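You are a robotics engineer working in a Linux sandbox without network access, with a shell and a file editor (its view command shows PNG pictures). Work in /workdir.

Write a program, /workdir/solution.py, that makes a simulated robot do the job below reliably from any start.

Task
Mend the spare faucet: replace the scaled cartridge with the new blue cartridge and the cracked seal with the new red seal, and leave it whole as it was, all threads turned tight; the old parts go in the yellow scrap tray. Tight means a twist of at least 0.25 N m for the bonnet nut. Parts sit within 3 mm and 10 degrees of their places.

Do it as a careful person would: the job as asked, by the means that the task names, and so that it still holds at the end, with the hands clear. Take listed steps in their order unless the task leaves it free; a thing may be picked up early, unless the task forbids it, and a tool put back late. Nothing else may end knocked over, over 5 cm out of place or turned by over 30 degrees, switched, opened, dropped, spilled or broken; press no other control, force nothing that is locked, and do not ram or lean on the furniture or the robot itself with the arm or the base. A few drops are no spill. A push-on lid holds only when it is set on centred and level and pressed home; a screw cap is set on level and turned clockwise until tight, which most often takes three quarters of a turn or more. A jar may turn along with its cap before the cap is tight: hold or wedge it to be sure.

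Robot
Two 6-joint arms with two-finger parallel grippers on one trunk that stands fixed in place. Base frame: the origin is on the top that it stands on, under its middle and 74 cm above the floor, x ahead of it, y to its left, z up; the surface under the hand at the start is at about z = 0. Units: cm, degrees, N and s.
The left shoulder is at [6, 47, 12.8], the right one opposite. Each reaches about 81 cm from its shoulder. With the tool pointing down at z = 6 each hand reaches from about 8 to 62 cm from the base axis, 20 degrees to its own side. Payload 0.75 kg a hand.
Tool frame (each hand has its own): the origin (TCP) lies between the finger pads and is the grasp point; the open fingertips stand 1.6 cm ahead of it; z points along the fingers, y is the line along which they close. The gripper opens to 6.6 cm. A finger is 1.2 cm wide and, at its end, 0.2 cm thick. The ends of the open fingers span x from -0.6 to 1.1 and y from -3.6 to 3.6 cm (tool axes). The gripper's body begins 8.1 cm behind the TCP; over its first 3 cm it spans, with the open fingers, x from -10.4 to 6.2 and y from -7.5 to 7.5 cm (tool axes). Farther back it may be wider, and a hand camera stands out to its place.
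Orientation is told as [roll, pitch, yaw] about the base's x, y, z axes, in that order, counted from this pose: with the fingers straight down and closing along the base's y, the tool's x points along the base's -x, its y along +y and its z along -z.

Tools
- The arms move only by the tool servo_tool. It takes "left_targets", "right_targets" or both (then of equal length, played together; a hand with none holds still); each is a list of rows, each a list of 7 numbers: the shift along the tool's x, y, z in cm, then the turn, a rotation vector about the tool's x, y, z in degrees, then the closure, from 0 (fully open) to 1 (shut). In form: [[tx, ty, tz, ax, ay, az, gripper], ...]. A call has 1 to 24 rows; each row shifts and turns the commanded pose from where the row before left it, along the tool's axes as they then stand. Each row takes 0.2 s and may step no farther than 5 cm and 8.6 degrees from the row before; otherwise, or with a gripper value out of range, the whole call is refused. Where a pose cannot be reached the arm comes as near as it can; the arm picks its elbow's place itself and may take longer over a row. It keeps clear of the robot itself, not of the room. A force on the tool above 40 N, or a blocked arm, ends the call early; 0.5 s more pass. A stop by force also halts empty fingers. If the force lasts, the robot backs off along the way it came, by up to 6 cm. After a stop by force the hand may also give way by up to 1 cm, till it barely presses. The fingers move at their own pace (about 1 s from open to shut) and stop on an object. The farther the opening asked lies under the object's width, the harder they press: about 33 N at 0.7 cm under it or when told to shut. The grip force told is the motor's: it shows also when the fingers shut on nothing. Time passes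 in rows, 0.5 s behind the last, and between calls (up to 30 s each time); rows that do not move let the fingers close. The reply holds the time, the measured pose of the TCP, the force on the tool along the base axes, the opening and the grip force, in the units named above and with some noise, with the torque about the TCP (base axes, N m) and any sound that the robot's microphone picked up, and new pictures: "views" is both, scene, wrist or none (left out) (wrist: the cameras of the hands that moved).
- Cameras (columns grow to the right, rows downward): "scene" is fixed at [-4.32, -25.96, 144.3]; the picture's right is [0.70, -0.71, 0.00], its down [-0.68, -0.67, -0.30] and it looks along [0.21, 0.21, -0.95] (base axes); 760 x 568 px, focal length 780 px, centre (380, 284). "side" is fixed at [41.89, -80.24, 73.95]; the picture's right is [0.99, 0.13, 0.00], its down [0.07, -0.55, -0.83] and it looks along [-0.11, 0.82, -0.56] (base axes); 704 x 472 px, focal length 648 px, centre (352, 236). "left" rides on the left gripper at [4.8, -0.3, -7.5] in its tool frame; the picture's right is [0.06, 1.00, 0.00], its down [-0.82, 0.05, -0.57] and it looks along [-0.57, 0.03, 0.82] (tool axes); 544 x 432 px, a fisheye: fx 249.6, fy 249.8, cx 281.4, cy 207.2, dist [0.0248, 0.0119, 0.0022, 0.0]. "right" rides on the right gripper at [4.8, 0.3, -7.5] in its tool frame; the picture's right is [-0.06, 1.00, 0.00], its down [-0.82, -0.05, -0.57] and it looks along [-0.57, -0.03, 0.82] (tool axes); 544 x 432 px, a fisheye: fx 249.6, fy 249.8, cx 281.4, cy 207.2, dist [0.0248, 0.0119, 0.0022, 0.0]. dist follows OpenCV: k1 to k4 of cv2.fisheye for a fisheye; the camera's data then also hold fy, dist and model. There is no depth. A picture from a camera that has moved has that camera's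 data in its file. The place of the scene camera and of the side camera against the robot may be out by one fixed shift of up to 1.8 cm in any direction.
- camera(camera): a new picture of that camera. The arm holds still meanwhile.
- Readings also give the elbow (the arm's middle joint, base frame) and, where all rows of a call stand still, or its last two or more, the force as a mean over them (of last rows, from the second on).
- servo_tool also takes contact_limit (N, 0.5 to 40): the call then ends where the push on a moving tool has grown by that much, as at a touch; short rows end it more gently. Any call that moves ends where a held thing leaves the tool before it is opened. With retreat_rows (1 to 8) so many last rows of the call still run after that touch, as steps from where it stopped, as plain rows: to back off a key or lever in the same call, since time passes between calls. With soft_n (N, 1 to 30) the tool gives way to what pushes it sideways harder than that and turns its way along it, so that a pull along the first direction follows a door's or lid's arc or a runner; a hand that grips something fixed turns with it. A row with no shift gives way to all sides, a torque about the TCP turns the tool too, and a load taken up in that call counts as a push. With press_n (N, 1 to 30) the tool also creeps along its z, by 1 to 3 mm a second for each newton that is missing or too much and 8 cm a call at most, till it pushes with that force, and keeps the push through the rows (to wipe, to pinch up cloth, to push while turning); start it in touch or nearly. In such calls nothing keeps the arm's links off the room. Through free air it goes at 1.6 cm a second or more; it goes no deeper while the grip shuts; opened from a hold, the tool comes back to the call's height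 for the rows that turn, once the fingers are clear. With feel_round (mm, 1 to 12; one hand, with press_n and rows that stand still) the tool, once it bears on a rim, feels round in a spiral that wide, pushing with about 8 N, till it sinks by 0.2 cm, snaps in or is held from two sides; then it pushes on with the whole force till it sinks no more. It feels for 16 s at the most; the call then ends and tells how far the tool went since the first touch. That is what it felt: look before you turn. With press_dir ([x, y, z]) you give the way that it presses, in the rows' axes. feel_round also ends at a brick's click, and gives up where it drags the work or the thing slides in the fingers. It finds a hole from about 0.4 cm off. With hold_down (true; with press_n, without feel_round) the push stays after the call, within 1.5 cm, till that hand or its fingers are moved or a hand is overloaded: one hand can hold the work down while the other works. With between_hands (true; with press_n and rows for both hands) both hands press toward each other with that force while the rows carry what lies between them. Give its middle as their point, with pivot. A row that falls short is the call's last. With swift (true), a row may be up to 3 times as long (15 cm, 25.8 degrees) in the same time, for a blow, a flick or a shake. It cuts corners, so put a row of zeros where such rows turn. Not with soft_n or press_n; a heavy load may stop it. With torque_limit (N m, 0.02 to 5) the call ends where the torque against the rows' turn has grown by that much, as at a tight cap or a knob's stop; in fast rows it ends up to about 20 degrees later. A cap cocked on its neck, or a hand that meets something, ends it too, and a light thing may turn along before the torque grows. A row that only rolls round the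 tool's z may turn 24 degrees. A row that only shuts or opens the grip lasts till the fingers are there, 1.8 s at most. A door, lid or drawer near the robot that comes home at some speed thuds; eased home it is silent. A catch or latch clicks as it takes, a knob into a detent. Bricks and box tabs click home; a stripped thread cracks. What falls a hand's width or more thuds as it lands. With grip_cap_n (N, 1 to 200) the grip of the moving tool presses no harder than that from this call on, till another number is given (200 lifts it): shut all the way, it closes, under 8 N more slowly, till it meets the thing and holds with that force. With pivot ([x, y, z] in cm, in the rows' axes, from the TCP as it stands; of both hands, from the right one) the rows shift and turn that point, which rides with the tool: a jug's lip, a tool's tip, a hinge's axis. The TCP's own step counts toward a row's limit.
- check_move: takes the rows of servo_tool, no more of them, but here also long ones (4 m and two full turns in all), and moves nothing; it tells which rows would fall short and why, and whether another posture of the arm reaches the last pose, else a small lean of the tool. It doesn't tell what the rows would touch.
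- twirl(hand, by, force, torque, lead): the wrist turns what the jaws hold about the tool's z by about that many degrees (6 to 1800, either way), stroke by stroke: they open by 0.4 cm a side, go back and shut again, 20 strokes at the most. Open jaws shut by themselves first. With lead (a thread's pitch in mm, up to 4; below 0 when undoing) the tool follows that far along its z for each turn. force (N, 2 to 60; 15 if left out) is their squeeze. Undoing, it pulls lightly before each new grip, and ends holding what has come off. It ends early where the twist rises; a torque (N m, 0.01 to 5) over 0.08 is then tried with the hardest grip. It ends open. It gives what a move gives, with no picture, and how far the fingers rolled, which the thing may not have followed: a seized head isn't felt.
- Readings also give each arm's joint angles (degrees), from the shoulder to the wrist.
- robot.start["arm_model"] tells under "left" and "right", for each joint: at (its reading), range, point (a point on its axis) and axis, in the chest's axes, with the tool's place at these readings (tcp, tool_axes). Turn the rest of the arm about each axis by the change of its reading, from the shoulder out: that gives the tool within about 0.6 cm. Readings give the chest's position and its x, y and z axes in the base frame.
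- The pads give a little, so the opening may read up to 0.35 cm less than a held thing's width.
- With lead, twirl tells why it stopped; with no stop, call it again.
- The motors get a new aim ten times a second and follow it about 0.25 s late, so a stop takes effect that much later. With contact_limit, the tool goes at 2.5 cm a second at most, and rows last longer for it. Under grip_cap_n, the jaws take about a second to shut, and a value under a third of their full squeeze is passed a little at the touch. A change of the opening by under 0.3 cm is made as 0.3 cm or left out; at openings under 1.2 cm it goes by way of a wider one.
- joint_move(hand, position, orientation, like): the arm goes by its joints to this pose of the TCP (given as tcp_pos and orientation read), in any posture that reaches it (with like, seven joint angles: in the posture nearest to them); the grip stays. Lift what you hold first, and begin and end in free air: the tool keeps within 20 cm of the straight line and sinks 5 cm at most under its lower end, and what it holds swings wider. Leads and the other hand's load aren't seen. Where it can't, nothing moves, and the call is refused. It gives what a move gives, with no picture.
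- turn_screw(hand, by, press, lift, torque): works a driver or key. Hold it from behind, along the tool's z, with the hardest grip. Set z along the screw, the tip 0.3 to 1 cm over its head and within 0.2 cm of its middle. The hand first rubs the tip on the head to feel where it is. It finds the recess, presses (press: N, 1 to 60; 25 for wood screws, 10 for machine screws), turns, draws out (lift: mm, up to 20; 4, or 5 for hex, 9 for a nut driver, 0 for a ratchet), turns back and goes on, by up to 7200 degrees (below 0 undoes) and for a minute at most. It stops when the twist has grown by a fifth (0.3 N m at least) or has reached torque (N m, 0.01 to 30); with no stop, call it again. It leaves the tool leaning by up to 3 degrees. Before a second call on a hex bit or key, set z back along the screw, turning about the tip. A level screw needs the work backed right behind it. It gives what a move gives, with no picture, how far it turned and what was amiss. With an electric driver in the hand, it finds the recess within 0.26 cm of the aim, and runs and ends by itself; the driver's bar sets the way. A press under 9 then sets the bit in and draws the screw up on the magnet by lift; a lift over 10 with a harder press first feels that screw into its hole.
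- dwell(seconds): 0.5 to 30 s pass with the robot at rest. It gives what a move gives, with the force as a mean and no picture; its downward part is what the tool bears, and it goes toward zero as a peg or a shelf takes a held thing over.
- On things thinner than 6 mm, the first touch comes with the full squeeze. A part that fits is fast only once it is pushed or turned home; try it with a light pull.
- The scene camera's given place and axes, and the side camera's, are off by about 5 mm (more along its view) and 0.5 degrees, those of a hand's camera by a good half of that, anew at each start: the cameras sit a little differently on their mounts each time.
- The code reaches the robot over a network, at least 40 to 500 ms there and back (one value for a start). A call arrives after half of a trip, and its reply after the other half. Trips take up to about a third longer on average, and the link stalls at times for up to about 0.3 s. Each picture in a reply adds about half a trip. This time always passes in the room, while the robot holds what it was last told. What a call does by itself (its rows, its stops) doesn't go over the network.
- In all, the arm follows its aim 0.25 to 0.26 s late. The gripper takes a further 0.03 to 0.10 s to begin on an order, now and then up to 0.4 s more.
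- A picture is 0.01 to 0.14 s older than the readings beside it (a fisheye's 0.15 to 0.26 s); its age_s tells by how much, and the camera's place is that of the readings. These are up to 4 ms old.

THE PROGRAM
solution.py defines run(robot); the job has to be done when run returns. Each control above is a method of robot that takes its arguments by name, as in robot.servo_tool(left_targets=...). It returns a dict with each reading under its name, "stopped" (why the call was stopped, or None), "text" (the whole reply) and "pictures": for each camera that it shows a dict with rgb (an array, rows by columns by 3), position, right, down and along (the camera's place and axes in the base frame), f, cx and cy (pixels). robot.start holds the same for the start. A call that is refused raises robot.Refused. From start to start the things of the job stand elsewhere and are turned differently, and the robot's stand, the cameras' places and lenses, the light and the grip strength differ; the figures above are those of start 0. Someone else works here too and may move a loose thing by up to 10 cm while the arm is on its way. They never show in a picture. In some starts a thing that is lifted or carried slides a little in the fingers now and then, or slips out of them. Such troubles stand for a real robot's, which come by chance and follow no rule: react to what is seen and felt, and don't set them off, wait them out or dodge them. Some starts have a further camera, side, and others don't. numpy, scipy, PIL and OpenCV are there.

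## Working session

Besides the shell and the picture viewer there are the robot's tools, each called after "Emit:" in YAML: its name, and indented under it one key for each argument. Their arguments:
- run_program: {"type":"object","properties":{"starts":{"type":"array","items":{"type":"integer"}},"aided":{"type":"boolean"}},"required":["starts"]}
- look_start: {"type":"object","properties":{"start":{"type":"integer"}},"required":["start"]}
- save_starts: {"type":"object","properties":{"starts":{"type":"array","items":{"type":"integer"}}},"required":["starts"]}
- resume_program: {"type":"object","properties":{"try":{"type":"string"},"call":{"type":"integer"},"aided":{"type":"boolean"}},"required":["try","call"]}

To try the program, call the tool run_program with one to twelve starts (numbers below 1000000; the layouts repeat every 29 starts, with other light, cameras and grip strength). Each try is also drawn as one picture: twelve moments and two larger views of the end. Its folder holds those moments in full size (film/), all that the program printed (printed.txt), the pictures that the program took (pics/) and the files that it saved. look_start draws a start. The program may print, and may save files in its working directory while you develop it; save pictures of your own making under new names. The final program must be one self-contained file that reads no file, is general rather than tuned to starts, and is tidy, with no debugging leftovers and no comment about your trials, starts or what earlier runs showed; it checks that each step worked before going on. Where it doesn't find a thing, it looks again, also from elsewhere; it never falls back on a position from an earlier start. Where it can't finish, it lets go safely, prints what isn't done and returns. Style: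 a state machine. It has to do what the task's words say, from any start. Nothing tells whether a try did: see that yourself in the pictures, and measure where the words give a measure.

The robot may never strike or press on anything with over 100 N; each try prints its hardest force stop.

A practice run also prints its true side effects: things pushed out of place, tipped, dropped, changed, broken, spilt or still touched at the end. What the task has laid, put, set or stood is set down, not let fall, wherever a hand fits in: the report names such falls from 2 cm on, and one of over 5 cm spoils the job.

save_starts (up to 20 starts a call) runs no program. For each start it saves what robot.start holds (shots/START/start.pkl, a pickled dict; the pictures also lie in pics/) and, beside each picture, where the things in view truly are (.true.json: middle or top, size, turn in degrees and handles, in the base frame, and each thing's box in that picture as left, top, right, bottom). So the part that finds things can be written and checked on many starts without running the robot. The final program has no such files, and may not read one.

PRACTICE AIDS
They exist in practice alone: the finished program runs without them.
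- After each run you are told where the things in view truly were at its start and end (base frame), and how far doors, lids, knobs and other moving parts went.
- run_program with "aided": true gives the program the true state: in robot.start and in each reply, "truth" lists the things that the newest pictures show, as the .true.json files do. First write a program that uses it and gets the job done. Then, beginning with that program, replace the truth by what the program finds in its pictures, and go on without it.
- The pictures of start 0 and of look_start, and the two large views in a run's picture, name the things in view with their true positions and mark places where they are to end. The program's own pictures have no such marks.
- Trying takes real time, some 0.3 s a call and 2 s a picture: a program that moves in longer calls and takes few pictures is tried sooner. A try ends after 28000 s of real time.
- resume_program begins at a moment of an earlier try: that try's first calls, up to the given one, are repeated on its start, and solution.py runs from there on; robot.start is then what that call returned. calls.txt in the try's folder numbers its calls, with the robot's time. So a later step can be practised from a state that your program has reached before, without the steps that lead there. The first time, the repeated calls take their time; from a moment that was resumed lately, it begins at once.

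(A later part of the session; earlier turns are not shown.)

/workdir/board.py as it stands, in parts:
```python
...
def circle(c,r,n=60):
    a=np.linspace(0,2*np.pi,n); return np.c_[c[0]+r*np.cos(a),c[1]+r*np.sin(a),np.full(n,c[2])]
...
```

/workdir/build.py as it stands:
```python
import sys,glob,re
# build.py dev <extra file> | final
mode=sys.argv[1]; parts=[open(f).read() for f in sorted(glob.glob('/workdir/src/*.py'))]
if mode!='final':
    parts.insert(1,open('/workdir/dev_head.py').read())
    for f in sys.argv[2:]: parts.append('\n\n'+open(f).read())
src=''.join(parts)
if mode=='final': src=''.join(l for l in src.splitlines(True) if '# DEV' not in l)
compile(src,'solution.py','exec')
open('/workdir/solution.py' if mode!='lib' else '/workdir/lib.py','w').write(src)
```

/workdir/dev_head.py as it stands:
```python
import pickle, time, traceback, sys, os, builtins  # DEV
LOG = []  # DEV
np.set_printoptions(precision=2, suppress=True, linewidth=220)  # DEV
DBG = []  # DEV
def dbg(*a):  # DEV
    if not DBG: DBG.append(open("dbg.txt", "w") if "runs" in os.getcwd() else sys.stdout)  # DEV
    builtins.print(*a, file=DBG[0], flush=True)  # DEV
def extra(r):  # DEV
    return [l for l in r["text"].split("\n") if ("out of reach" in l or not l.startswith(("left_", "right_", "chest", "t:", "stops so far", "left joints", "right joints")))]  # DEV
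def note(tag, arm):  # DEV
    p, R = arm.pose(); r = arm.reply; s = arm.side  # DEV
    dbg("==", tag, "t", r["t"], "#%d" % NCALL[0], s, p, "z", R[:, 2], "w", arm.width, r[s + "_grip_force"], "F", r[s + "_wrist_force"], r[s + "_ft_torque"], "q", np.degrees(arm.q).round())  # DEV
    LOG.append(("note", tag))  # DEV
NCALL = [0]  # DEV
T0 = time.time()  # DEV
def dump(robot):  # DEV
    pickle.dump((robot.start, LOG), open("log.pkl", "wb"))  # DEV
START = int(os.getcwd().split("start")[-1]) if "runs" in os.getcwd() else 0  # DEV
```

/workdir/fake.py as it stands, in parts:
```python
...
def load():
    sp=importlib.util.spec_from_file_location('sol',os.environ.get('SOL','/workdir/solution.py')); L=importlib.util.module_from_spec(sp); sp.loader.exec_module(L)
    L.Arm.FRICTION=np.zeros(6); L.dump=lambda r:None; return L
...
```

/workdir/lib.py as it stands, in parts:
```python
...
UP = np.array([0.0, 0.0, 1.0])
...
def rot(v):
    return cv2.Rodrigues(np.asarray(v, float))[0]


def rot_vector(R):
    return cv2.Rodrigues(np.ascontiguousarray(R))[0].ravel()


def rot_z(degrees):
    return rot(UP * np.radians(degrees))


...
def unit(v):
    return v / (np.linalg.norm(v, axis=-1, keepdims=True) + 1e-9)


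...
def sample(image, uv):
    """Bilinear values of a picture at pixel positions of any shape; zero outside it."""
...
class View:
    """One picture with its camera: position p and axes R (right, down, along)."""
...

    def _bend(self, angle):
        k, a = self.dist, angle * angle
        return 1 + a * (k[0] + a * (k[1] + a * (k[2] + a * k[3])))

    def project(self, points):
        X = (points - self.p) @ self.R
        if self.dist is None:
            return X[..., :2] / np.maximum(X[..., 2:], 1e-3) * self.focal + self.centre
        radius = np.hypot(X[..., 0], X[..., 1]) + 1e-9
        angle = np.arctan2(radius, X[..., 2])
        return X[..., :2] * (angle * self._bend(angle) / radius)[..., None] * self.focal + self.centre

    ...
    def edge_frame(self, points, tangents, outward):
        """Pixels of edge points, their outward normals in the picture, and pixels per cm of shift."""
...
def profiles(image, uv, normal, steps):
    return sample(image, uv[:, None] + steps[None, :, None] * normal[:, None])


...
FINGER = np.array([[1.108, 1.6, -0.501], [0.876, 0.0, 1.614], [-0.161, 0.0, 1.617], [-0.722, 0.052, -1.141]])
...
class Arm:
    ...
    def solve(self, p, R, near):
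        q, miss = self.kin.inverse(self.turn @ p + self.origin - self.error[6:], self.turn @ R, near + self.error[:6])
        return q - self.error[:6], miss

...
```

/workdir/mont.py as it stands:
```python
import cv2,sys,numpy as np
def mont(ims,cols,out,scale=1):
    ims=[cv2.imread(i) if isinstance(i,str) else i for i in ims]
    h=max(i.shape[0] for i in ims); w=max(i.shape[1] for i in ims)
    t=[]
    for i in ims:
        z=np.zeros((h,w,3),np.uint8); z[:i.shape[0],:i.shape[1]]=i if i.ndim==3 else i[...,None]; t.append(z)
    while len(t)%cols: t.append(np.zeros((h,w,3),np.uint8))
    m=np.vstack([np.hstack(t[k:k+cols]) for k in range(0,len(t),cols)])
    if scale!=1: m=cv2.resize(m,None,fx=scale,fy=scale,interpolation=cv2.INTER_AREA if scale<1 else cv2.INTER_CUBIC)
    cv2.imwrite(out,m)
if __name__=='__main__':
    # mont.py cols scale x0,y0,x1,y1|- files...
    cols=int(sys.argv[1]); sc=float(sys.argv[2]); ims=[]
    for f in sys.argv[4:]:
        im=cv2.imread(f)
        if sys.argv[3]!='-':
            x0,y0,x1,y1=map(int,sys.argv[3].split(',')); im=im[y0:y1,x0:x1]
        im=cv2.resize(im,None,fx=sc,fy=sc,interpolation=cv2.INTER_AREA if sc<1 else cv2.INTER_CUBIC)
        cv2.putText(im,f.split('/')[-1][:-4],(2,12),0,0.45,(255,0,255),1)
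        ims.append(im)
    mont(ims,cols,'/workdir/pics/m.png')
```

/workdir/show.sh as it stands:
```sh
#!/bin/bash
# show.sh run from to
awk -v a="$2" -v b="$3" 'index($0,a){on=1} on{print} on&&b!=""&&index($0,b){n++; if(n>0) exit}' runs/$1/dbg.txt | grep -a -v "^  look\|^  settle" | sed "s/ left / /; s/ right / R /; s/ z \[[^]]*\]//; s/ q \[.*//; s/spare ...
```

```bash
cd /workdir && W=200 ./show.sh 007_start6 "== red seal gripped" "== nut gripped" | sed 's/| body [^|]*//' | head -20; grep -a "look right" runs/007_start20/dbg.txt runs/007_start7/dbg.txt | cut -c6-170 | head -14
```

```text
== red seal gripped t 219.4 #130 R [ -4.12 -24.07 2.95] w 2.98 8.4 F [-0.7, 0.2, 3.7] [-0.18, 0.15, 0.13]
== red seal lifted t 222.6 #132 R [ -4.1 -24.03 18.34] w 2.98 8.9 F [1.0, 0.8, -6.5] [0.26, -0.02, -0.05] | new red seal [ -4. -23.9 17.3] 90.0 6 [16.9, 17.7]
== red seal aligned t 225.2 #133 R [ 0.1 0.13 18.67] w 2.98 8.7 F [-5.4, -14.7, -4.5] [0.2, 0.03, 0.05] | new red seal [ 0.3 0.2 17.7] 90.0 6 [17.3, 18.0]
== red seal aligned t 227.6 #137 R [-0.11 -0.1 17.41] w 2.98 8.9 F [2.8, 7.8, -2.1] [0.21, -0.09, -0.06] | new red seal [ 0.1 -0.1 16.4] 90.0 6 [16.0, 16.8]
== red seal aligned t 229.3 #140 R [-0.15 -0.04 17.83] w 2.98 8.9 F [8.1, 19.2, 4.8] [-0.17, 0.18, 0.07] | new red seal [ 0.1 0.1 16.8] 90.0 6 [16.5, 17.2]
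== red seal lowered t 232.7 #142 R [-0.11 0.1 14.25] w 2.98 9.1 F [2.5, 5.2, 5.6] [-0.16, 0.11, 0.0] | new red seal [ 0.1 0.1 13.2] 93.0 23 [12.3, 14.1] 
== red seal pressed 8 t 234.4 #143 R [-0.04 0.13 13.89] w 2.95 8.1 F [-1.8, -4.3, 4.1] [0.16, -0.04, 0.03] | new red seal [ 0.1 0.1 13.1] 95.0 26 [12.1, 14.1] | new red seal [ 0.1 0.1 13.1] 95.0 25 [12.2, 14.1]
== over red seal t 243.1 #150 R [ 0.16 0.04 15.07] w 2.35 0.1 F [7.5, 16.6, 10.7] [-0.18, 0.04, 0.03]
== red seal pressed 20 t 244.7 #151 R [-0.13 0.33 14.86] w 2.35 0.1 F [6.0, 14.3, 18.2] [-0.16, -0.06, 0.01] | new red seal [ 0. -0.1 13. ] 93.0 21 [12.1, 13.9] | new blue cartridge [ 0.2 -0.1 12.3] -90.0 0 [8.5, 16.0] | new red seal [ 0. -0.2 12.5] 91.0 0 [12.3, 12.7]
 TEXT ['stopped in row 4 (left hand): the force on the tool passed its limit at 40 N 
 TEXT ['stopped in row 1 (left hand): the force on the tool passed its limit at 40 N 
 TEXT ['stopped in row 1 (left hand): the force on the tool passed its limit at 56 N 
 TEXT ['stopped in row 1 (left hand): the force on the tool passed its limit at 56 N 
== at nut t 255.5 #158 [-2.53 18.33 5.11] w 5.55 0.2 F [-3.2, 3.0, 1.7] [-0.11, -0.36, 0.18] | bonnet nut [-1.3 18.5 2.3] 80.0 2 [0.9, 3.8]
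== nut gripped t 256.9 #159 [-2.32 18.39 5.14] w 0.0 24.2 F [2.0, -2.0, 0.4] [0.05, -0.03, -0.05]007_start20/dbg.txt:  look right 249 change [-0.18 -0.18  0.14] [-0.18 -0.9   1.29] err [ 0.24 -0.13 -0.09 -0.94 -0.08 -1.37] [-0.16 -0.03  0.08]
007_start20/dbg.txt:  look right 233 change [-0.15 -0.14 -0.19] [0.06 0.09 0.23] err [ 0.48 -0.22  0.18 -0.83 -0.24 -1.39] [-0.16 -0.22 -0.03]
007_start20/dbg.txt:  look right 95 change [0.08 0.   0.09] [-0.39  0.36 -0.1 ] err [ 0.74 -0.3   0.18 -0.82  0.13 -0.79] [ 0.15 -0.27 -0.01]
007_start20/dbg.txt:  look right 122 change [ 0.15 -0.01  0.02] [ 0.09  0.03 -0.07] err [ 0.74 -0.3   0.18 -0.82  0.13 -0.79] [ 0.15 -0.27 -0.01]
007_start20/dbg.txt:  look right 131 change [ 0.12 -0.03 -0.05] [ 0.17 -0.01 -0.09] err [ 0.57 -0.23  0.19 -0.72 -0.02 -0.97] [ 0.15 -0.27  0.01]
007_start20/dbg.txt:  look right 177 change [-0.05 -0.04  0.04] [ 0.06 -0.16  0.28] err [ 0.7  -0.36  0.27 -0.73 -0.06 -1.15] [ 0.18 -0.33  0.  ]
007_start7/dbg.txt:  look right 275 change [-0.16 -0.64  0.41] [1.2  1.29 2.29] err [ 0.12 -0.19 -0.11  1.85 -0.11 -1.42] [ 0.28 -0.62  0.1 ]
007_start7/dbg.txt:  look right 236 change [-0.07 -0.12 -0.05] [-0.11 -0.24  0.2 ] err [ 0.02 -0.16  0.    1.71 -0.28 -1.76] [ 0.09 -0.68  0.13]
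007_start7/dbg.txt:  look right 202 change [0.11 0.19 0.01] [-0.09  0.07 -0.26] err [-0.33 -0.15 -0.26  1.97  0.01 -2.12] [-0.01 -0.45  0.03]
007_start7/dbg.txt:  look right 153 change [0.04 0.04 0.02] [-0.08  0.11 -0.05] err [-0.33 -0.15 -0.26  1.97  0.01 -2.12] [-0.01 -0.45  0.03]
007_start7/dbg.txt:  look right 170 change [ 0.04 -0.01 -0.03] [-0.07 -0.02 -0.19] err [-0.38 -0.09 -0.25  1.84  0.03 -1.94] [-0.01 -0.45  0.05]
007_start7/dbg.txt:  look right 176 change [ 0.05 -0.08  0.04] [-0.01 -0.    0.24] err [-0.48 -0.06 -0.33  1.95  0.22 -2.27] [-0.02 -0.48  0.06]
007_start7/dbg.txt:  look right 120 change [-0.01 -0.03  0.06] [ 0.08 -0.03 -0.05] err [-0.49 -0.11 -0.4   1.95  0.24 -2.21] [-0.04 -0.5   0.04]
007_start7/dbg.txt:  look right 104 change [-0.   -0.02  0.01] [ 0.02 -0.04 -0.02] err [-0.5  -0.1  -0.45  1.92  0.23 -2.2 ] [-0.06 -0.52  0.04]
```

```bash
cd /workdir && W=200 ./show.sh 007_start6 "== nut down" "== over seal" | sed 's/| body [^|]*//' | head -5; ls runs/007_start20/pics | grep right.png | tr '\n' ' '; echo;  ls runs/007_start7/pics | grep right.png | tr '\n' ' '; echo; ls runs/007_start6/pics | grep left.png | tr '\n' ' '
```

```text
== nut down t 120.8 #60 [-7.17 18.54 3.36] w 4.42 32.8 F [-0.5, -1.3, 4.2] [0.22, 0.16, -0.1]
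== nut parked t 123.2 #62 [-8.24 19.96 8.08] w 5.62 0.0 F [1.5, -1.9, -6.5] [-0.23, -0.13, 0.06] | bonnet nut [-6.8 18.6 2.3] 78.0 0 [0.9, 3.6]
== over seal t 129.4 #67 [ 0.1 0.1 17.4] w 3.83 0.1 F [6.8, -9.1, 2.6] [0.18, 0.2, 0.0]000_right.png 103_right.png 104_right.png 105_right.png 109_right.png 110_right.png 
000_right.png 106_right.png 108_right.png 109_right.png 112_right.png 114_right.png 115_right.png 119_right.png 121_right.png 124_right.png 125_right.png 127_right.png 128_right.png 130_right.png 133_right.png 135_right.png 138_right.png 139_right.png 144_right.png 146_right.png 147_right.png 148_right.png 151_right.png 153_right.png 157_right.png 158_right.png 
000_left.png 001_left.png 006_left.png 012_left.png 013_left.png 017_left.png 019_left.png 021_left.png 027_left.png 028_left.png 032_left.png 035_left.png 039_left.png 043_left.png 048_left.png 051_left.png 054_left.png 059_left.png 062_left.png 065_left.png 068_left.png 074_left.png 075_left.png 077_left.png 080_left.png 083_left.png 087_left.png 092_left.png 095_left.png 096_left.png 099_left.png 103_left.png 108_left.png 109_left.png 110_left.png 112_left.png 115_left.png 118_left.png 119_left.png 184_left.png 186_left.png 192_left.png 193_left.png 198_left.png 202_left.png 204_left.png 205_left.png 207_left.png 212_left.png 218_left.png 223_left.png 227_left.png 234_left.png 239_left.png 243_left.png 250_left.png 254_left.png 259_left.png 265_left.png 270_left.png 275_left.png 277_left.png 278_left.png 284_left.png 285_left.png 289_left.png 293_left.png 296_left.png 297_left.png 298_left.png 299_left.png 300_left.png 302_left.png 303_left.png 305_left.png 310_left.png 311_left.png 315_left.png 317_left.png 318_left.png 319_left.png 320_left.png 322_left.png 
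```

```bash
cd /workdir && A=runs/007_start20/pics; B=runs/007_start7/pics; C=runs/007_start6/pics; python3 mont.py 4 0.66 - $A/104_right.png $A/105_right.png $A/109_right.png $B/109_right.png $B/114_right.png $B/121_right.png $B/135_right.png $B/139_right.png $C/083_left.png $C/095_left.png $C/115_left.png $C/184_left.png
```

```text
(no output)
```

View /workdir/pics/m.png

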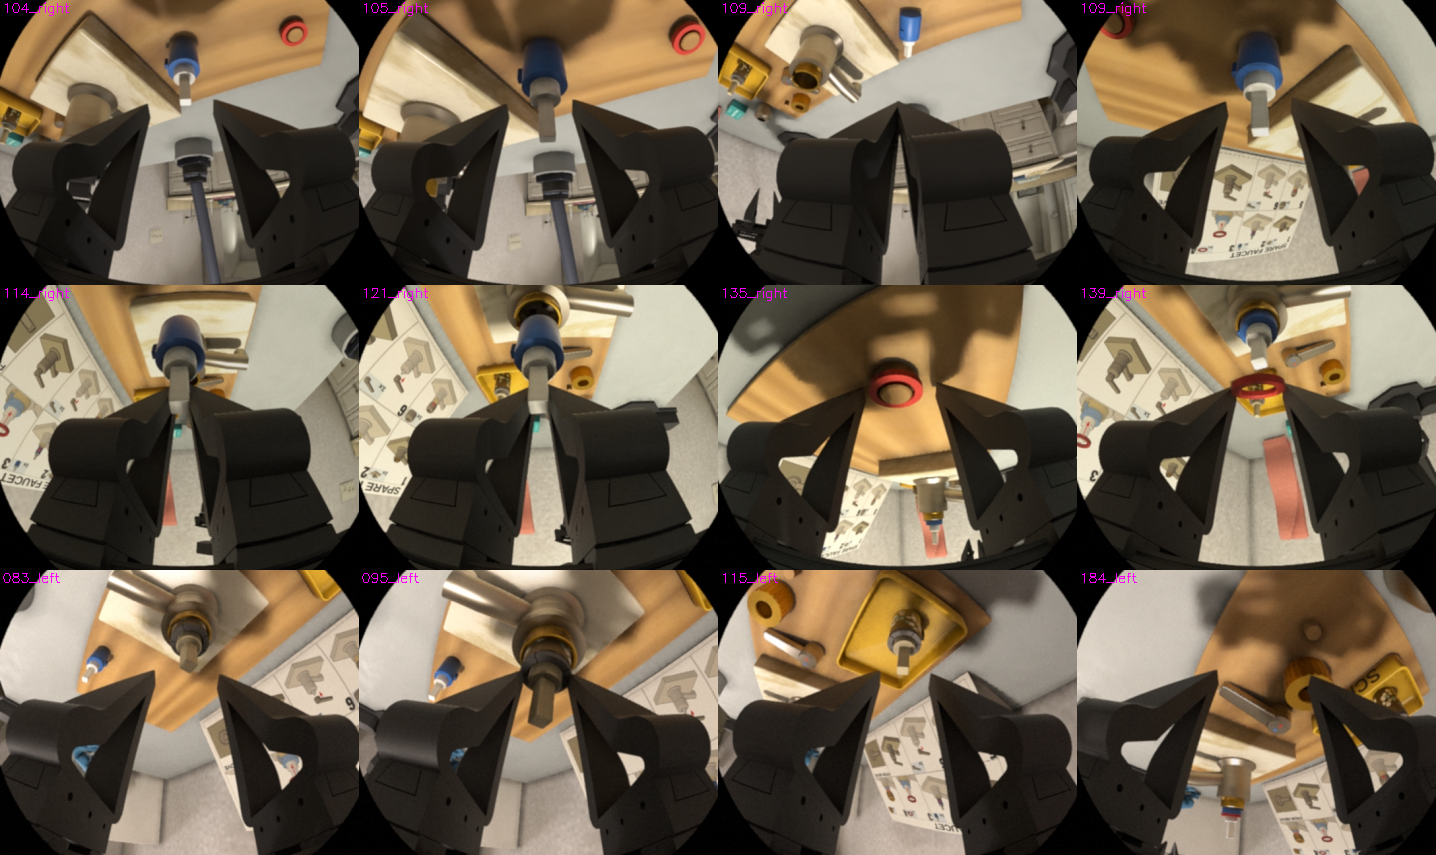

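```bash
cd /workdir
grep -a mount runs/007_*/dbg.txt | cut -c6-100
cat > logs.py <<'E'
import pickle,numpy as np,cv2,glob,os
np.set_printoptions(precision=2,suppress=True,linewidth=200)
def looks(run):
    """list of dicts for each look; tag = the note that follows, prev = the note before"""
    st,LOG=pickle.load(open(f'/workdir/runs/{run}/log.pkl','rb'))
    F=np.array([*[t for t in st['truth'] if t['name']=='faucet dome'][0]['centre'][:2],0.]) if st.get('truth') else None
    out=[];prev='';TR={}
    for e in LOG:
        if e[0]=='note':
            for d in out:
                if d['tag'] is None: d['tag']=e[1]
            prev=e[1]
        if e[0]=='look':
            r=e[3]; now={t['name']:dict(t,c=np.array(t['centre'])-F) for t in r.get('truth') or [] if 'centre' in t}; TR=dict(TR,**now)
            out.append(dict(run=run,side=e[1],pic=e[2],reply=r,p=e[4],R=e[5],pose=e[6],eye=e[7],q=e[8],tag=None,prev=prev,truth=TR,now=now,w=r[e[1]+'_width'],F=F,start=st,t=r['t']))
    return out
def draw(view,pts,box=None,scale=3,colours=None,text=''):
    uv=[view.project(p) for p in pts]
    if box is None:
        a=np.vstack(uv); c=(a.min(0)+a.max(0))/2; h=max(np.ptp(a,axis=0).max()/2+12,30); box=(c[0]-h,c[1]-h,2*h); scale=scale/(2*h)
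    M=np.array([[scale,0,-box[0]*scale],[0,scale,-box[1]*scale]]); n=int(round(box[2]*scale))
    im=cv2.warpAffine(np.clip(view.rgb[...,::-1],0,255).astype(np.uint8),M,(n,n),flags=cv2.INTER_CUBIC)
    for k,u in enumerate(uv):
        for x,y in (u-box[:2])*scale: cv2.circle(im,(int(x*16),int(y*16)),14,(colours or [(0,255,0),(255,0,255),(255,255,0),(0,0,255)])[k%4],-1,cv2.LINE_AA,4)
    cv2.putText(im,text,(2,12),0,0.42,(0,255,255),1); return im
E
python3 build.py lib && python3 - <<'E'
import lib as L,logs,numpy as np,mont
ims=[]
for run in ('007_start20','007_start7','007_start3'):
    for d in logs.looks(run):
        if d['side']=='right' and d['tag']=='at blue cart': last=d
    d=last; v=L.View(d['pic']); v.p,v.R=d['p'],d['R']
    Rt=v.R@d['eye'][1].T; pt=v.p-Rt@d['eye'][0]
    fin=np.vstack([np.linspace(*((L.FINGER[[a,b]]+[0,d['w']/2,0])*[1,s,1]),15) for s in(-1,1) for a,b in((0,1),(1,2),(2,3))])@Rt.T+pt
    c=d['truth']['new blue cartridge']; c0=c['c']-L.rot_z(c['yaw']+90)@[0.15,0,3.75]
    a=np.linspace(0,6.28,40); circ=lambda r,z:np.c_[r*np.cos(a),r*np.sin(a),0*a+z]+c0
    ims.append(logs.draw(v,[fin,np.vstack([circ(1.5,0),circ(1.5,3.8),circ(.45,7.5)])],(150,20,260),1.7,text=run)); print(pt,c0)
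mont.mont(ims,3,'pics/m.png')
E
```

```text
007_start20/dbg.txt:mount left [ 4.71 -0.25 -6.9 ] 0.8062992615775024
007_start20/dbg.txt:mount right [ 4.65  0.55 -7.56] 0.8620193492224122
007_start25/dbg.txt:mount left [ 5.29 -0.38 -7.83] 0.8931086182932807
007_start25/dbg.txt:mount right [ 4.97  0.27 -7.75] 0.9116760382870813
007_start25/dbg.txt:   TEXT ['stopped in row 2 (left hand): the torque grew by the amount asked
007_start3/dbg.txt:mount left [ 4.63 -0.5  -7.82] 0.9222044185508841
007_start3/dbg.txt:mount right [ 4.7   0.16 -7.66] 0.8684922363782932
007_start3/dbg.txt:   TEXT ['stopped in row 2 (left hand): the torque grew by the amount asked;
007_start3/dbg.txt:   TEXT ['stopped in row 13 (left hand): the torque grew by the amount asked
007_start5/dbg.txt:mount left [ 4.99 -0.34 -7.66] 0.927306579877964
007_start5/dbg.txt:mount right [ 4.94  0.2  -7.6 ] 0.8193263112605645
007_start6/dbg.txt:mount left [ 4.6  -0.31 -7.31] 0.8975049383561541
007_start6/dbg.txt:mount right [ 4.82  0.44 -7.48] 0.8939273485534192
007_start7/dbg.txt:mount left [ 4.98 -0.37 -7.77] 0.8067200095935627
007_start7/dbg.txt:mount right [ 4.57  0.47 -7.64] 0.8937309100409693
007_start7/dbg.txt:   TEXT ['stopped in row 13 (left hand): the torque grew by the amount asked
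[ -1.45 -12.21   7.85] [ -1.67 -12.33   0.95]
[ -5.02 -13.16   7.85] [ -5.19 -13.08   0.95]
[  5.06 -12.07   7.81] [  4.93 -11.97   0.95]
```

View /workdir/pics/m.png

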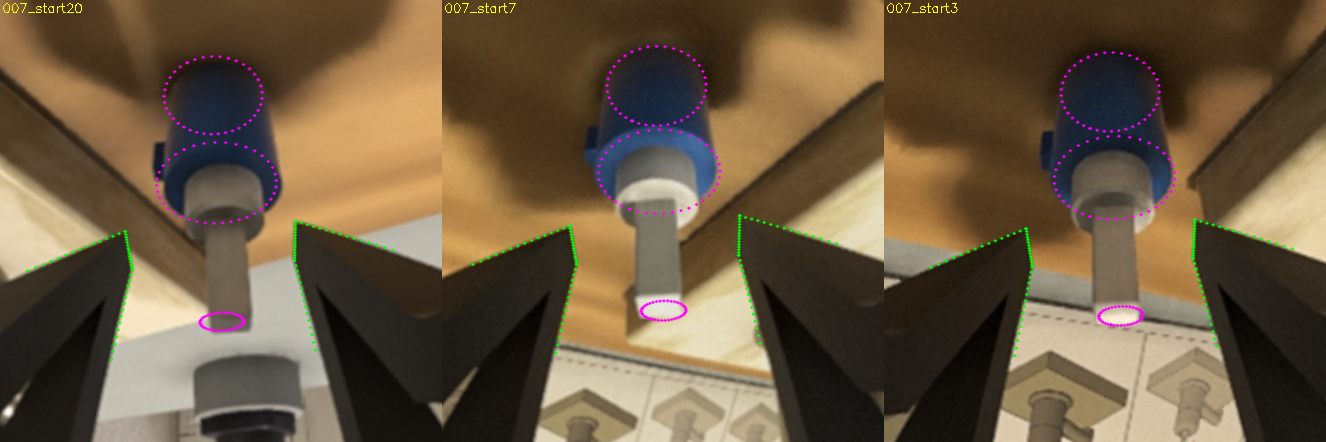

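```bash
cd /workdir
python3 - <<'E'
import lib as L,logs,numpy as np,mont
ims=[]
def get(run,tag,k=0): return [d for d in logs.looks(run) if d['tag']==tag][k]
for run,tag,k,c,h in (('007_start6','over seal',0,(0,0,11.5),4.2),('007_start6','view',0,(0,0,9.5),4.5),('007_start6','view',1,(0,0,8.5),5.5),('007_start6','over lever',-1,(-2.5,0,13),6),
   ('007_start3','over red seal',0,(0,0,12.5),4),('007_start6','at lever',0,(-1,0,15),5),('007_start3','lever parked',0,(-3,12.7,2),6),('007_start3','dome parked',0,(-2,33,2),4.5)):
    d=get(run,tag,k); v=L.View(d['pic']); v.p,v.R=d['p'],d['R']; v.rgb=255*(v.rgb/255)**0.7
    c=np.array(c,float); uv=v.project(c); s=250*h/np.linalg.norm(c-v.p)
    ims.append(logs.draw(v,[],(uv[0]-s,uv[1]-s,2*s),370/(2*s),text=tag))
mont.mont(ims,4,'pics/m.png')
E
```

```text
(no output)
```

View /workdir/pics/m.png

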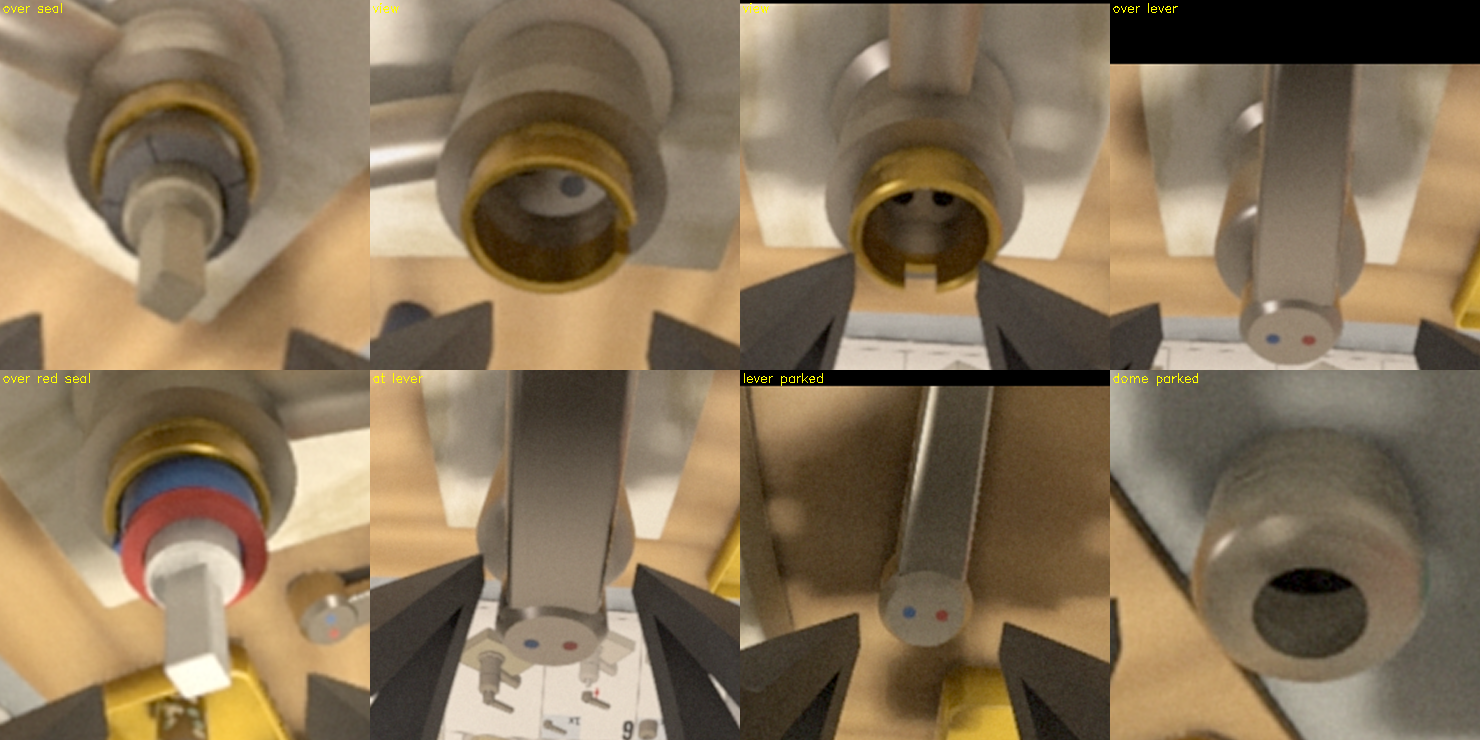

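```bash
cd /workdir && cat > src/c_solids.py <<'E'


# ---------------------------------------------------------------- solids and their edges

class Solid:
    """A rigid shape. Each row of `edges` is a point, its tangent, the normals of the two faces that meet
    there and 1 for a crease; `bulk` holds tests that tell which points lie inside."""

    def __init__(self, edges, bulk):
        self.edges, self.bulk = edges, bulk

    def __add__(self, other):
        return Solid(np.vstack([self.edges, other.edges]), self.bulk + other.bulk)

    def moved(self, shift, R=np.eye(3)):
        edges = self.edges.copy()
        edges[:, :12] = (edges[:, :12].reshape(-1, 3) @ R.T).reshape(-1, 12)
        edges[:, :3] += shift
        return Solid(edges, [lambda X, test=test: test((X - shift) @ R) for test in self.bulk])

    def unseen(self):
        """The same bulk with no edges: it only hides others."""
        return Solid(self.edges[:0], self.bulk)

    def hides(self, points, eye):
        X = points[:, None] + unit(eye - points)[:, None] * (0.12 * 1.33 ** np.arange(16))[:, None]
        return np.any([test(X).any(1) for test in self.bulk], 0)

    def outline(self, eye):
        """The rows of `edges` that show from `eye`."""
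        ray = eye - self.edges[:, :3]
        one, other = (ray * self.edges[:, 6:9]).sum(1) > 0, (ray * self.edges[:, 9:12]).sum(1) > 0
        rows = np.flatnonzero((one != other) | (one & (self.edges[:, 12] > 0)))
        return rows[~self.hides(self.edges[rows, :3], eye)]


def turned(*profile, spacing=0.2):
    """A solid about z. The profile runs up the outside and in over the top: (radius, height, crease)."""
    r, z, crease = np.array(profile, float).T
    faces = np.vstack([[0, -1], unit(np.c_[np.diff(z), -np.diff(r)])])
    angle = np.arange(48) * np.pi / 24

    def ring(radial, axial, by=0.0):
        return np.c_[radial * np.cos(angle + by), radial * np.sin(angle + by), np.full(48, axial)]

    rows = []
    for k in range(len(r) - 1):
        rim = np.c_[ring(r[k], z[k]), ring(1, 0, np.pi / 2), ring(*faces[k]), ring(*faces[k + 1]), np.full(48, crease[k])]
        rows.append(rim[::1 if r[k] > 1.2 else 2] if crease[k] >= 0 else rim[:0])
        count = round((z[k + 1] - z[k]) / spacing) if r[k + 1] > 0 else 0
        for t in (np.arange(count) + 0.5) / max(count, 1):
            rows.append(np.c_[ring(r[k] + t * (r[k + 1] - r[k]), z[k] + t * (z[k + 1] - z[k])),
                              ring(-faces[k + 1, 1], faces[k + 1, 0]), ring(*faces[k + 1], -np.pi / 48),
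                              ring(*faces[k + 1], np.pi / 48), np.zeros(48)])
    top = z.argmax() + 1
    return Solid(np.vstack(rows), [lambda X: np.hypot(X[..., 0], X[..., 1]) < np.interp(X[..., 2], z[:top], r[:top], 0, 0) - 0.04])


def block(x0, x1, y0, y1, z0, z1, spacing=0.2):
    middle, half, axes, rows = np.array([x0 + x1, y0 + y1, z0 + z1]) / 2, np.array([x1 - x0, y1 - y0, z1 - z0]) / 2, np.eye(3), []
    for k in range(3):
        count = max(round(2 * half[k] / spacing), 1)
        for t in (2 * np.arange(count) + 1) / count - 1:
            rows += [[*middle + half * (t * axes[k] + a + b), *axes[k], *a, *b, 1]
                     for a in (axes[k - 1], -axes[k - 1]) for b in (axes[k - 2], -axes[k - 2])]
    return Solid(np.array(rows), [lambda X: (np.abs(X - middle) < half - 0.04).all(-1)])


def edge_pixels(view, solid, p, R, cover):
    """Points and tangents of the solid's edges that show in the view, in the solid's own axes."""
    rows = solid.edges[solid.outline((view.p - p) @ R)]
    points = rows[:, :3] @ R.T + p
    clear = sample(view.clear, view.project(points)) > 0.5
    if cover is not None:
        clear &= ~cover.hides(points, view.p)
    return rows[clear, :3], rows[clear, 3:6]


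def search_solid(view, solid, p, R, shifts, cover=None, most=160):
    """For each shift, how well the picture's edges run along the solid's (-1 to 1)."""
    points, tangents = edge_pixels(view, solid, p, R, cover)
    if len(points) < 12:
        return np.full(len(shifts), -1.0)
    points, tangents = (a[::len(points) // most + 1] @ R.T for a in (points, tangents))
    along = unit(view.project(p + points + 0.01 * tangents) - view.project(p + points))
    across = np.c_[along[:, 1] ** 2 - along[:, 0] ** 2, -2 * along[:, 0] * along[:, 1]]
    return (sample(view.grain, view.project(p + points + shifts[:, None])) * across).sum((1, 2)) / (len(points) + 10)


def fit_solid(view, solid, p, R, spread, cover=None, reaches=(3.0, 2.0, 1.5), start=None):
    """The pose near (p, R) at which the solid's edges fit best, and the share of them that is seen there.
    `spread` is the covariance of the shift and the turn."""
    p0, R0, prior = p, R, np.linalg.inv(spread)
    p, R = start or (p, R)
    share = 0.0
    for reach in reaches:
        points, tangents = (a @ R.T for a in edge_pixels(view, solid, p, R, cover))
        if len(points) < 12:
            return p, R, 0.0
        uv, normal, gain = view.edge_frame(points + p, tangents, np.cross(tangents, view.p - p))
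        steps = np.arange(-reach - 1.5, reach + 1.6, 0.5)
        colour = profiles(view.crisp, uv, normal, steps)
        rise = np.linalg.norm(colour[:, 2:] - colour[:, :-2], axis=-1)
        left, here, right = rise[:, :-2], rise[:, 1:-1], rise[:, 2:]
        peaks = (here >= left) * (here > right) * here / (here + 3 * view.noise)
        best = np.arange(len(uv)), (peaks * np.exp(-0.5 * (steps[2:-2] / reach) ** 2)).argmax(1)
        found = steps[2:-2][best[1]] + 0.25 * np.clip((right - left)[best] / ((2 * here - left - right)[best] + 1e-6), -1, 1)
        trust = np.clip(2.5 * peaks[best] - 0.6, 0, 1)
        J = np.c_[gain, np.cross(points, gain)]
        change, step = np.r_[p - p0, rot_vector(R @ R0.T)], np.zeros(6)
        for _ in range(4):
            miss = found - J @ step
            weight = trust / (1 + (miss / (0.6 * reach)) ** 2) ** 2
            step = np.linalg.solve(J.T @ (J * weight[:, None]) + prior, J.T @ (weight * found) - prior @ change)
        p, R = p + step[:3], rot(step[3:]) @ R
        share = float((trust * (np.abs(miss) < 0.8)).sum() / (len(miss) + 10))
    view.dbg = dict(miss=miss, weight=weight, J=J, gain=gain, uv=uv + found[:, None] * normal)  # DEV
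    return p, R, share


def grid(span, step, depth=0.0):
    flat = np.arange(-span, span + step / 2, step)
    return np.stack(np.meshgrid(flat, flat, np.linspace(-depth, depth, 1 + 2 * round(depth / step))), -1).reshape(-1, 3)
E
python3 - <<'E'
s=open('/workdir/src/a_base.py').read()
s=s.replace('''
    def _bend(''','''        self.crisp = cv2.GaussianBlur(self.rgb, (0, 0), 0.7)
        gx, gy = (cv2.Sobel(self.soft, -1, *way, scale=0.125) for way in ((1, 0), (0, 1)))
        xx, yy, xy = (cv2.GaussianBlur((a * b).sum(-1), (0, 0), 0.8) for a, b in ((gx, gx), (gy, gy), (gx, gy)))
        self.noise = max(1.0, 1.5 * float(np.sqrt(np.median((xx + yy)[::4, ::4][self.lit[::4, ::4] > 0]))))
        self.grain = np.dstack([xx - yy, 2 * xy]) / (xx + yy + (1.5 * self.noise) ** 2)[..., None]
        self.clear = np.ones_like(self.value)

    def mask_hand(self, eye, width):
        """Leaves out the fingers and the dark corners; `eye` is the camera's pose in the tool frame."""
        cv2.circle(self.clear, tuple(int(v) for v in self.centre), 480, 0.0, 400)
        for sign in (-1, 1):
            corners = (FINGER + [0, width / 2, 0]) * [1, sign, 1]
            back, tip, heel, root = self.project(self.p + (corners - eye[0]) @ eye[1] @ self.R.T)
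            shape = np.int32([back, tip, heel, root, root + 4 * (root - heel), back + [600 * sign, 600], back + [600 * sign, 0]])
            cv2.fillPoly(self.clear, [shape], 0.0)
            cv2.polylines(self.clear, [shape], True, 0.0, 6)

    def _bend(''',1)
open('/workdir/src/a_base.py','w').write(s)
E
cat > dims.py <<'E'
import lib as L,logs,numpy as np,mont,sys,pickle,time
from lib import turned,block,rot_z,rot,UP
D=dict(nut_r=2.2,nut_h=2.7,nut_hole=1.1,nut_ch=0.1,
 dome_r=2.6,dome_h=4.2,dome_hole=1.1,dome_z1=2.9,dome_r2=2.35,dome_z2=3.7,dome_r3=1.7,
 c_r=1.5,c_h=3.8,col_r=0.95,col_h=5.3,stem=0.45,lug_x=1.8,lug_w=0.3,lug0=2.2,lug1=3.4,
 s_r=1.45,s_in=1.05,
 neck_r=1.85,neck_in=1.6,neck_z=11.3,body_r=2.5,body_z=9.9,fl_r=3.1,fl_z=4.1,sp_r=1.1,sp_z=7.5,sp_x=-9.5,
 hub_r=1.4,hub_z=2.1,hub_t=1.15,h_w=1.0,h_z0=1.25,h_z1=2.0,h_x=-7.8)
try: D.update(pickle.load(open('dims.pkl','rb')))
except Exception: pass
def make(D):
    globals().update(D); S={}
    S['nut']=turned((nut_r,0,1),(nut_r,nut_h,1),(nut_hole,nut_h,1),(nut_hole,0,0))
    S['dome']=turned((dome_r,0,1),(dome_r,dome_z1,0),(dome_r2,dome_z2,0),(dome_r3,dome_h,0),(dome_hole,dome_h,1),(dome_hole,0,0))
    S['cart']=turned((c_r,0,1),(c_r,c_h,1),(0,c_h,0))+turned((col_r,c_h,1),(col_r,col_h,1),(0,col_h,0))+block(-stem,stem,-stem,stem,col_h,7.5)+block(1.4,lug_x,-lug_w,lug_w,lug0,lug1)
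    S['seal']=turned((s_r,0,1),(s_r,0.4,1),(s_in,0.4,1),(s_in,0,0))
    S['body']=turned((fl_r,3.7,1),(fl_r,fl_z,1),(0,fl_z,0))+turned((body_r,fl_z,1),(body_r,body_z,1),(0,body_z,0))+turned((neck_r,body_z,1),(neck_r,neck_z,1),(neck_in,neck_z,1),(neck_in,0,0))+turned((sp_r,2,-1),(sp_r,-sp_x,1),(0,-sp_x,0)).moved([0,0,sp_z],rot([0,-np.pi/2,0]))
    S['lever']=turned((hub_r,0,1),(hub_r,hub_z,0),(hub_t,2.4,1),(0,2.4,0))+block(h_x,-0.9,-h_w,h_w,h_z0,h_z1)
    return S
def stack(S,names):
    z=dict(body=0,cart=8.45,seal=12.27,nut=10.3,dome=9.9,lever=14.6); out=None
    for n in names:
        s=S[n].moved(z[n]*UP); out=s if out is None else out+s
    return out
def view_of(d):
    v=L.View(d['pic']); v.p,v.R=d['p'].copy(),d['R'].copy(); v.mask_hand(d['eye'],d['w']); return v
def bodypose(d):
    b=d['truth']['spare faucet body']; R=rot_z(b['yaw']+90); return (b['c']+R@[1.5,0,0])*[1,1,0],R
def part(d,name):
    t=d['truth'][name]; R=rot_z(t['yaw']+90); off={'new blue cartridge':0.15,'scaled cartridge':0.15,'spare faucet lever':-3.15}.get(name,0)
    p=t['c']-R@[off,0,0]; p[2]=t['foot_top_z'][0]
    if 'lever' in name and t['tilt']>8:
        R=R@rot([0,-np.radians(t['tilt']),0]); p=t['c']-R@[-3.15,0,1.2]
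    return p,R
def cases():
    C=[]
    for run in ['006_start20','006_start22','006_start15','006_start1','006_start5','007_start3','007_start6','007_start7','007_start20','007_start25']:
        for d in logs.looks(run):
            g=d['tag']; ok=d['truth']['spare faucet body']['tilt']==0
            st={'over lever':'body cart dome lever','at lever':'body cart dome lever','over dome':'body cart dome','at dome':'body cart dome','over nut':'body cart nut','over seal':'body cart seal','at seal':'body cart seal','over red seal':'body cart seal','view':'body'}.get(g)
            if g=='at nut' and d['t']<100: st='body cart nut'
            if g=='at lever' and d['t']>100: st=None
            if run[:3]=='006' and (d['t']>100 or g=='view'): st=None
            if run in('006_start5',) and g=='over nut': st=None
            if st and ok: C.append((d,st.split(),bodypose(d)))
            one={'lever parked':('lever','spare faucet lever'),'dome parked':('dome','faucet dome'),'nut parked':('nut','bonnet nut'),'at blue cart':('cart','new blue cartridge'),'at red seal':('seal','new red seal')}.get(g)
            if d['t']>200 and g in('at nut','at dome','at lever'): one={'at nut':('nut','bonnet nut'),'at dome':('dome','faucet dome'),'at lever':('lever','spare faucet lever')}[g]
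            if one and run[:3]=='007' and one[1] in d['now'] and d['truth'][one[1]]['c'][2]<6 and d['truth'][one[1]]['tilt'] in (0,11): C.append((d,one[0],part(d,one[1])))
    return C
def solid(S,k): return stack(S,k) if isinstance(k,list) else S[k]
SP=np.diag(np.r_[0.3,0.3,0.15,np.radians([0.5,0.5,1.5])]**2)
def locate(v,s,p,R):
    sh=L.grid(0.6,0.06); sc=L.search_solid(v,s,p,R,sh)
    return L.fit_solid(v,s,p,R,SP,start=(p+sh[sc.argmax()],R))+(sc.max(),)
if __name__=='__main__':
    C=cases(); print(len(C)); S=make(D); ims=[]; seen={}
    for d,k,(p,R) in C:
        key=str(k); seen[key]=seen.get(key,0)+1
        if seen[key]!=int(sys.argv[1]): continue
        v=view_of(d); s=solid(S,k); p1,R1,share,sc=locate(v,s,p,R); pts=L.edge_pixels(v,s,p1,R1,None)[0]@R1.T+p1
        v.rgb=255*(v.rgb/255)**0.7
        ims.append(logs.draw(v,[pts],None,370,text='%s %.2f %.2f %s'%(d['tag'],sc,share,(p1-p).round(2))))
    mont.mont(ims,4,'pics/m.png')
E
python3 build.py lib && time python3 dims.py 4
```

```text
187Traceback (most recent call last):
  File "/workdir/dims.py", line 62, in <module>
    ims.append(logs.draw(v,[pts],None,370,text='%s %.2f %.2f %s'%(d['tag'],sc,share,(p1-p).round(2))))
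               ~~~~~~~~~^^^^^^^^^^^^^^^^^^^^^^^^^^^^^^^^^^^^^^^^^^^^^^^^^^^^^^^^^^^^^^^^^^^^^^^^^^^^^
  File "/workdir/logs.py", line 20, in draw
    a=np.vstack(uv); c=(a.min(0)+a.max(0))/2; h=max(np.ptp(a,axis=0).max()/2+12,30); box=(c[0]-h,c[1]-h,2*h); scale=scale/(2*h)
                        ~~~~~^^^
    return umr_minimum(a, axis, None, out, keepdims, initial, where)
ValueError: zero-size array to reduction operation minimum which has no identity

real	0m0.899s
user	0m0.672s
sys	0m0.311s
```

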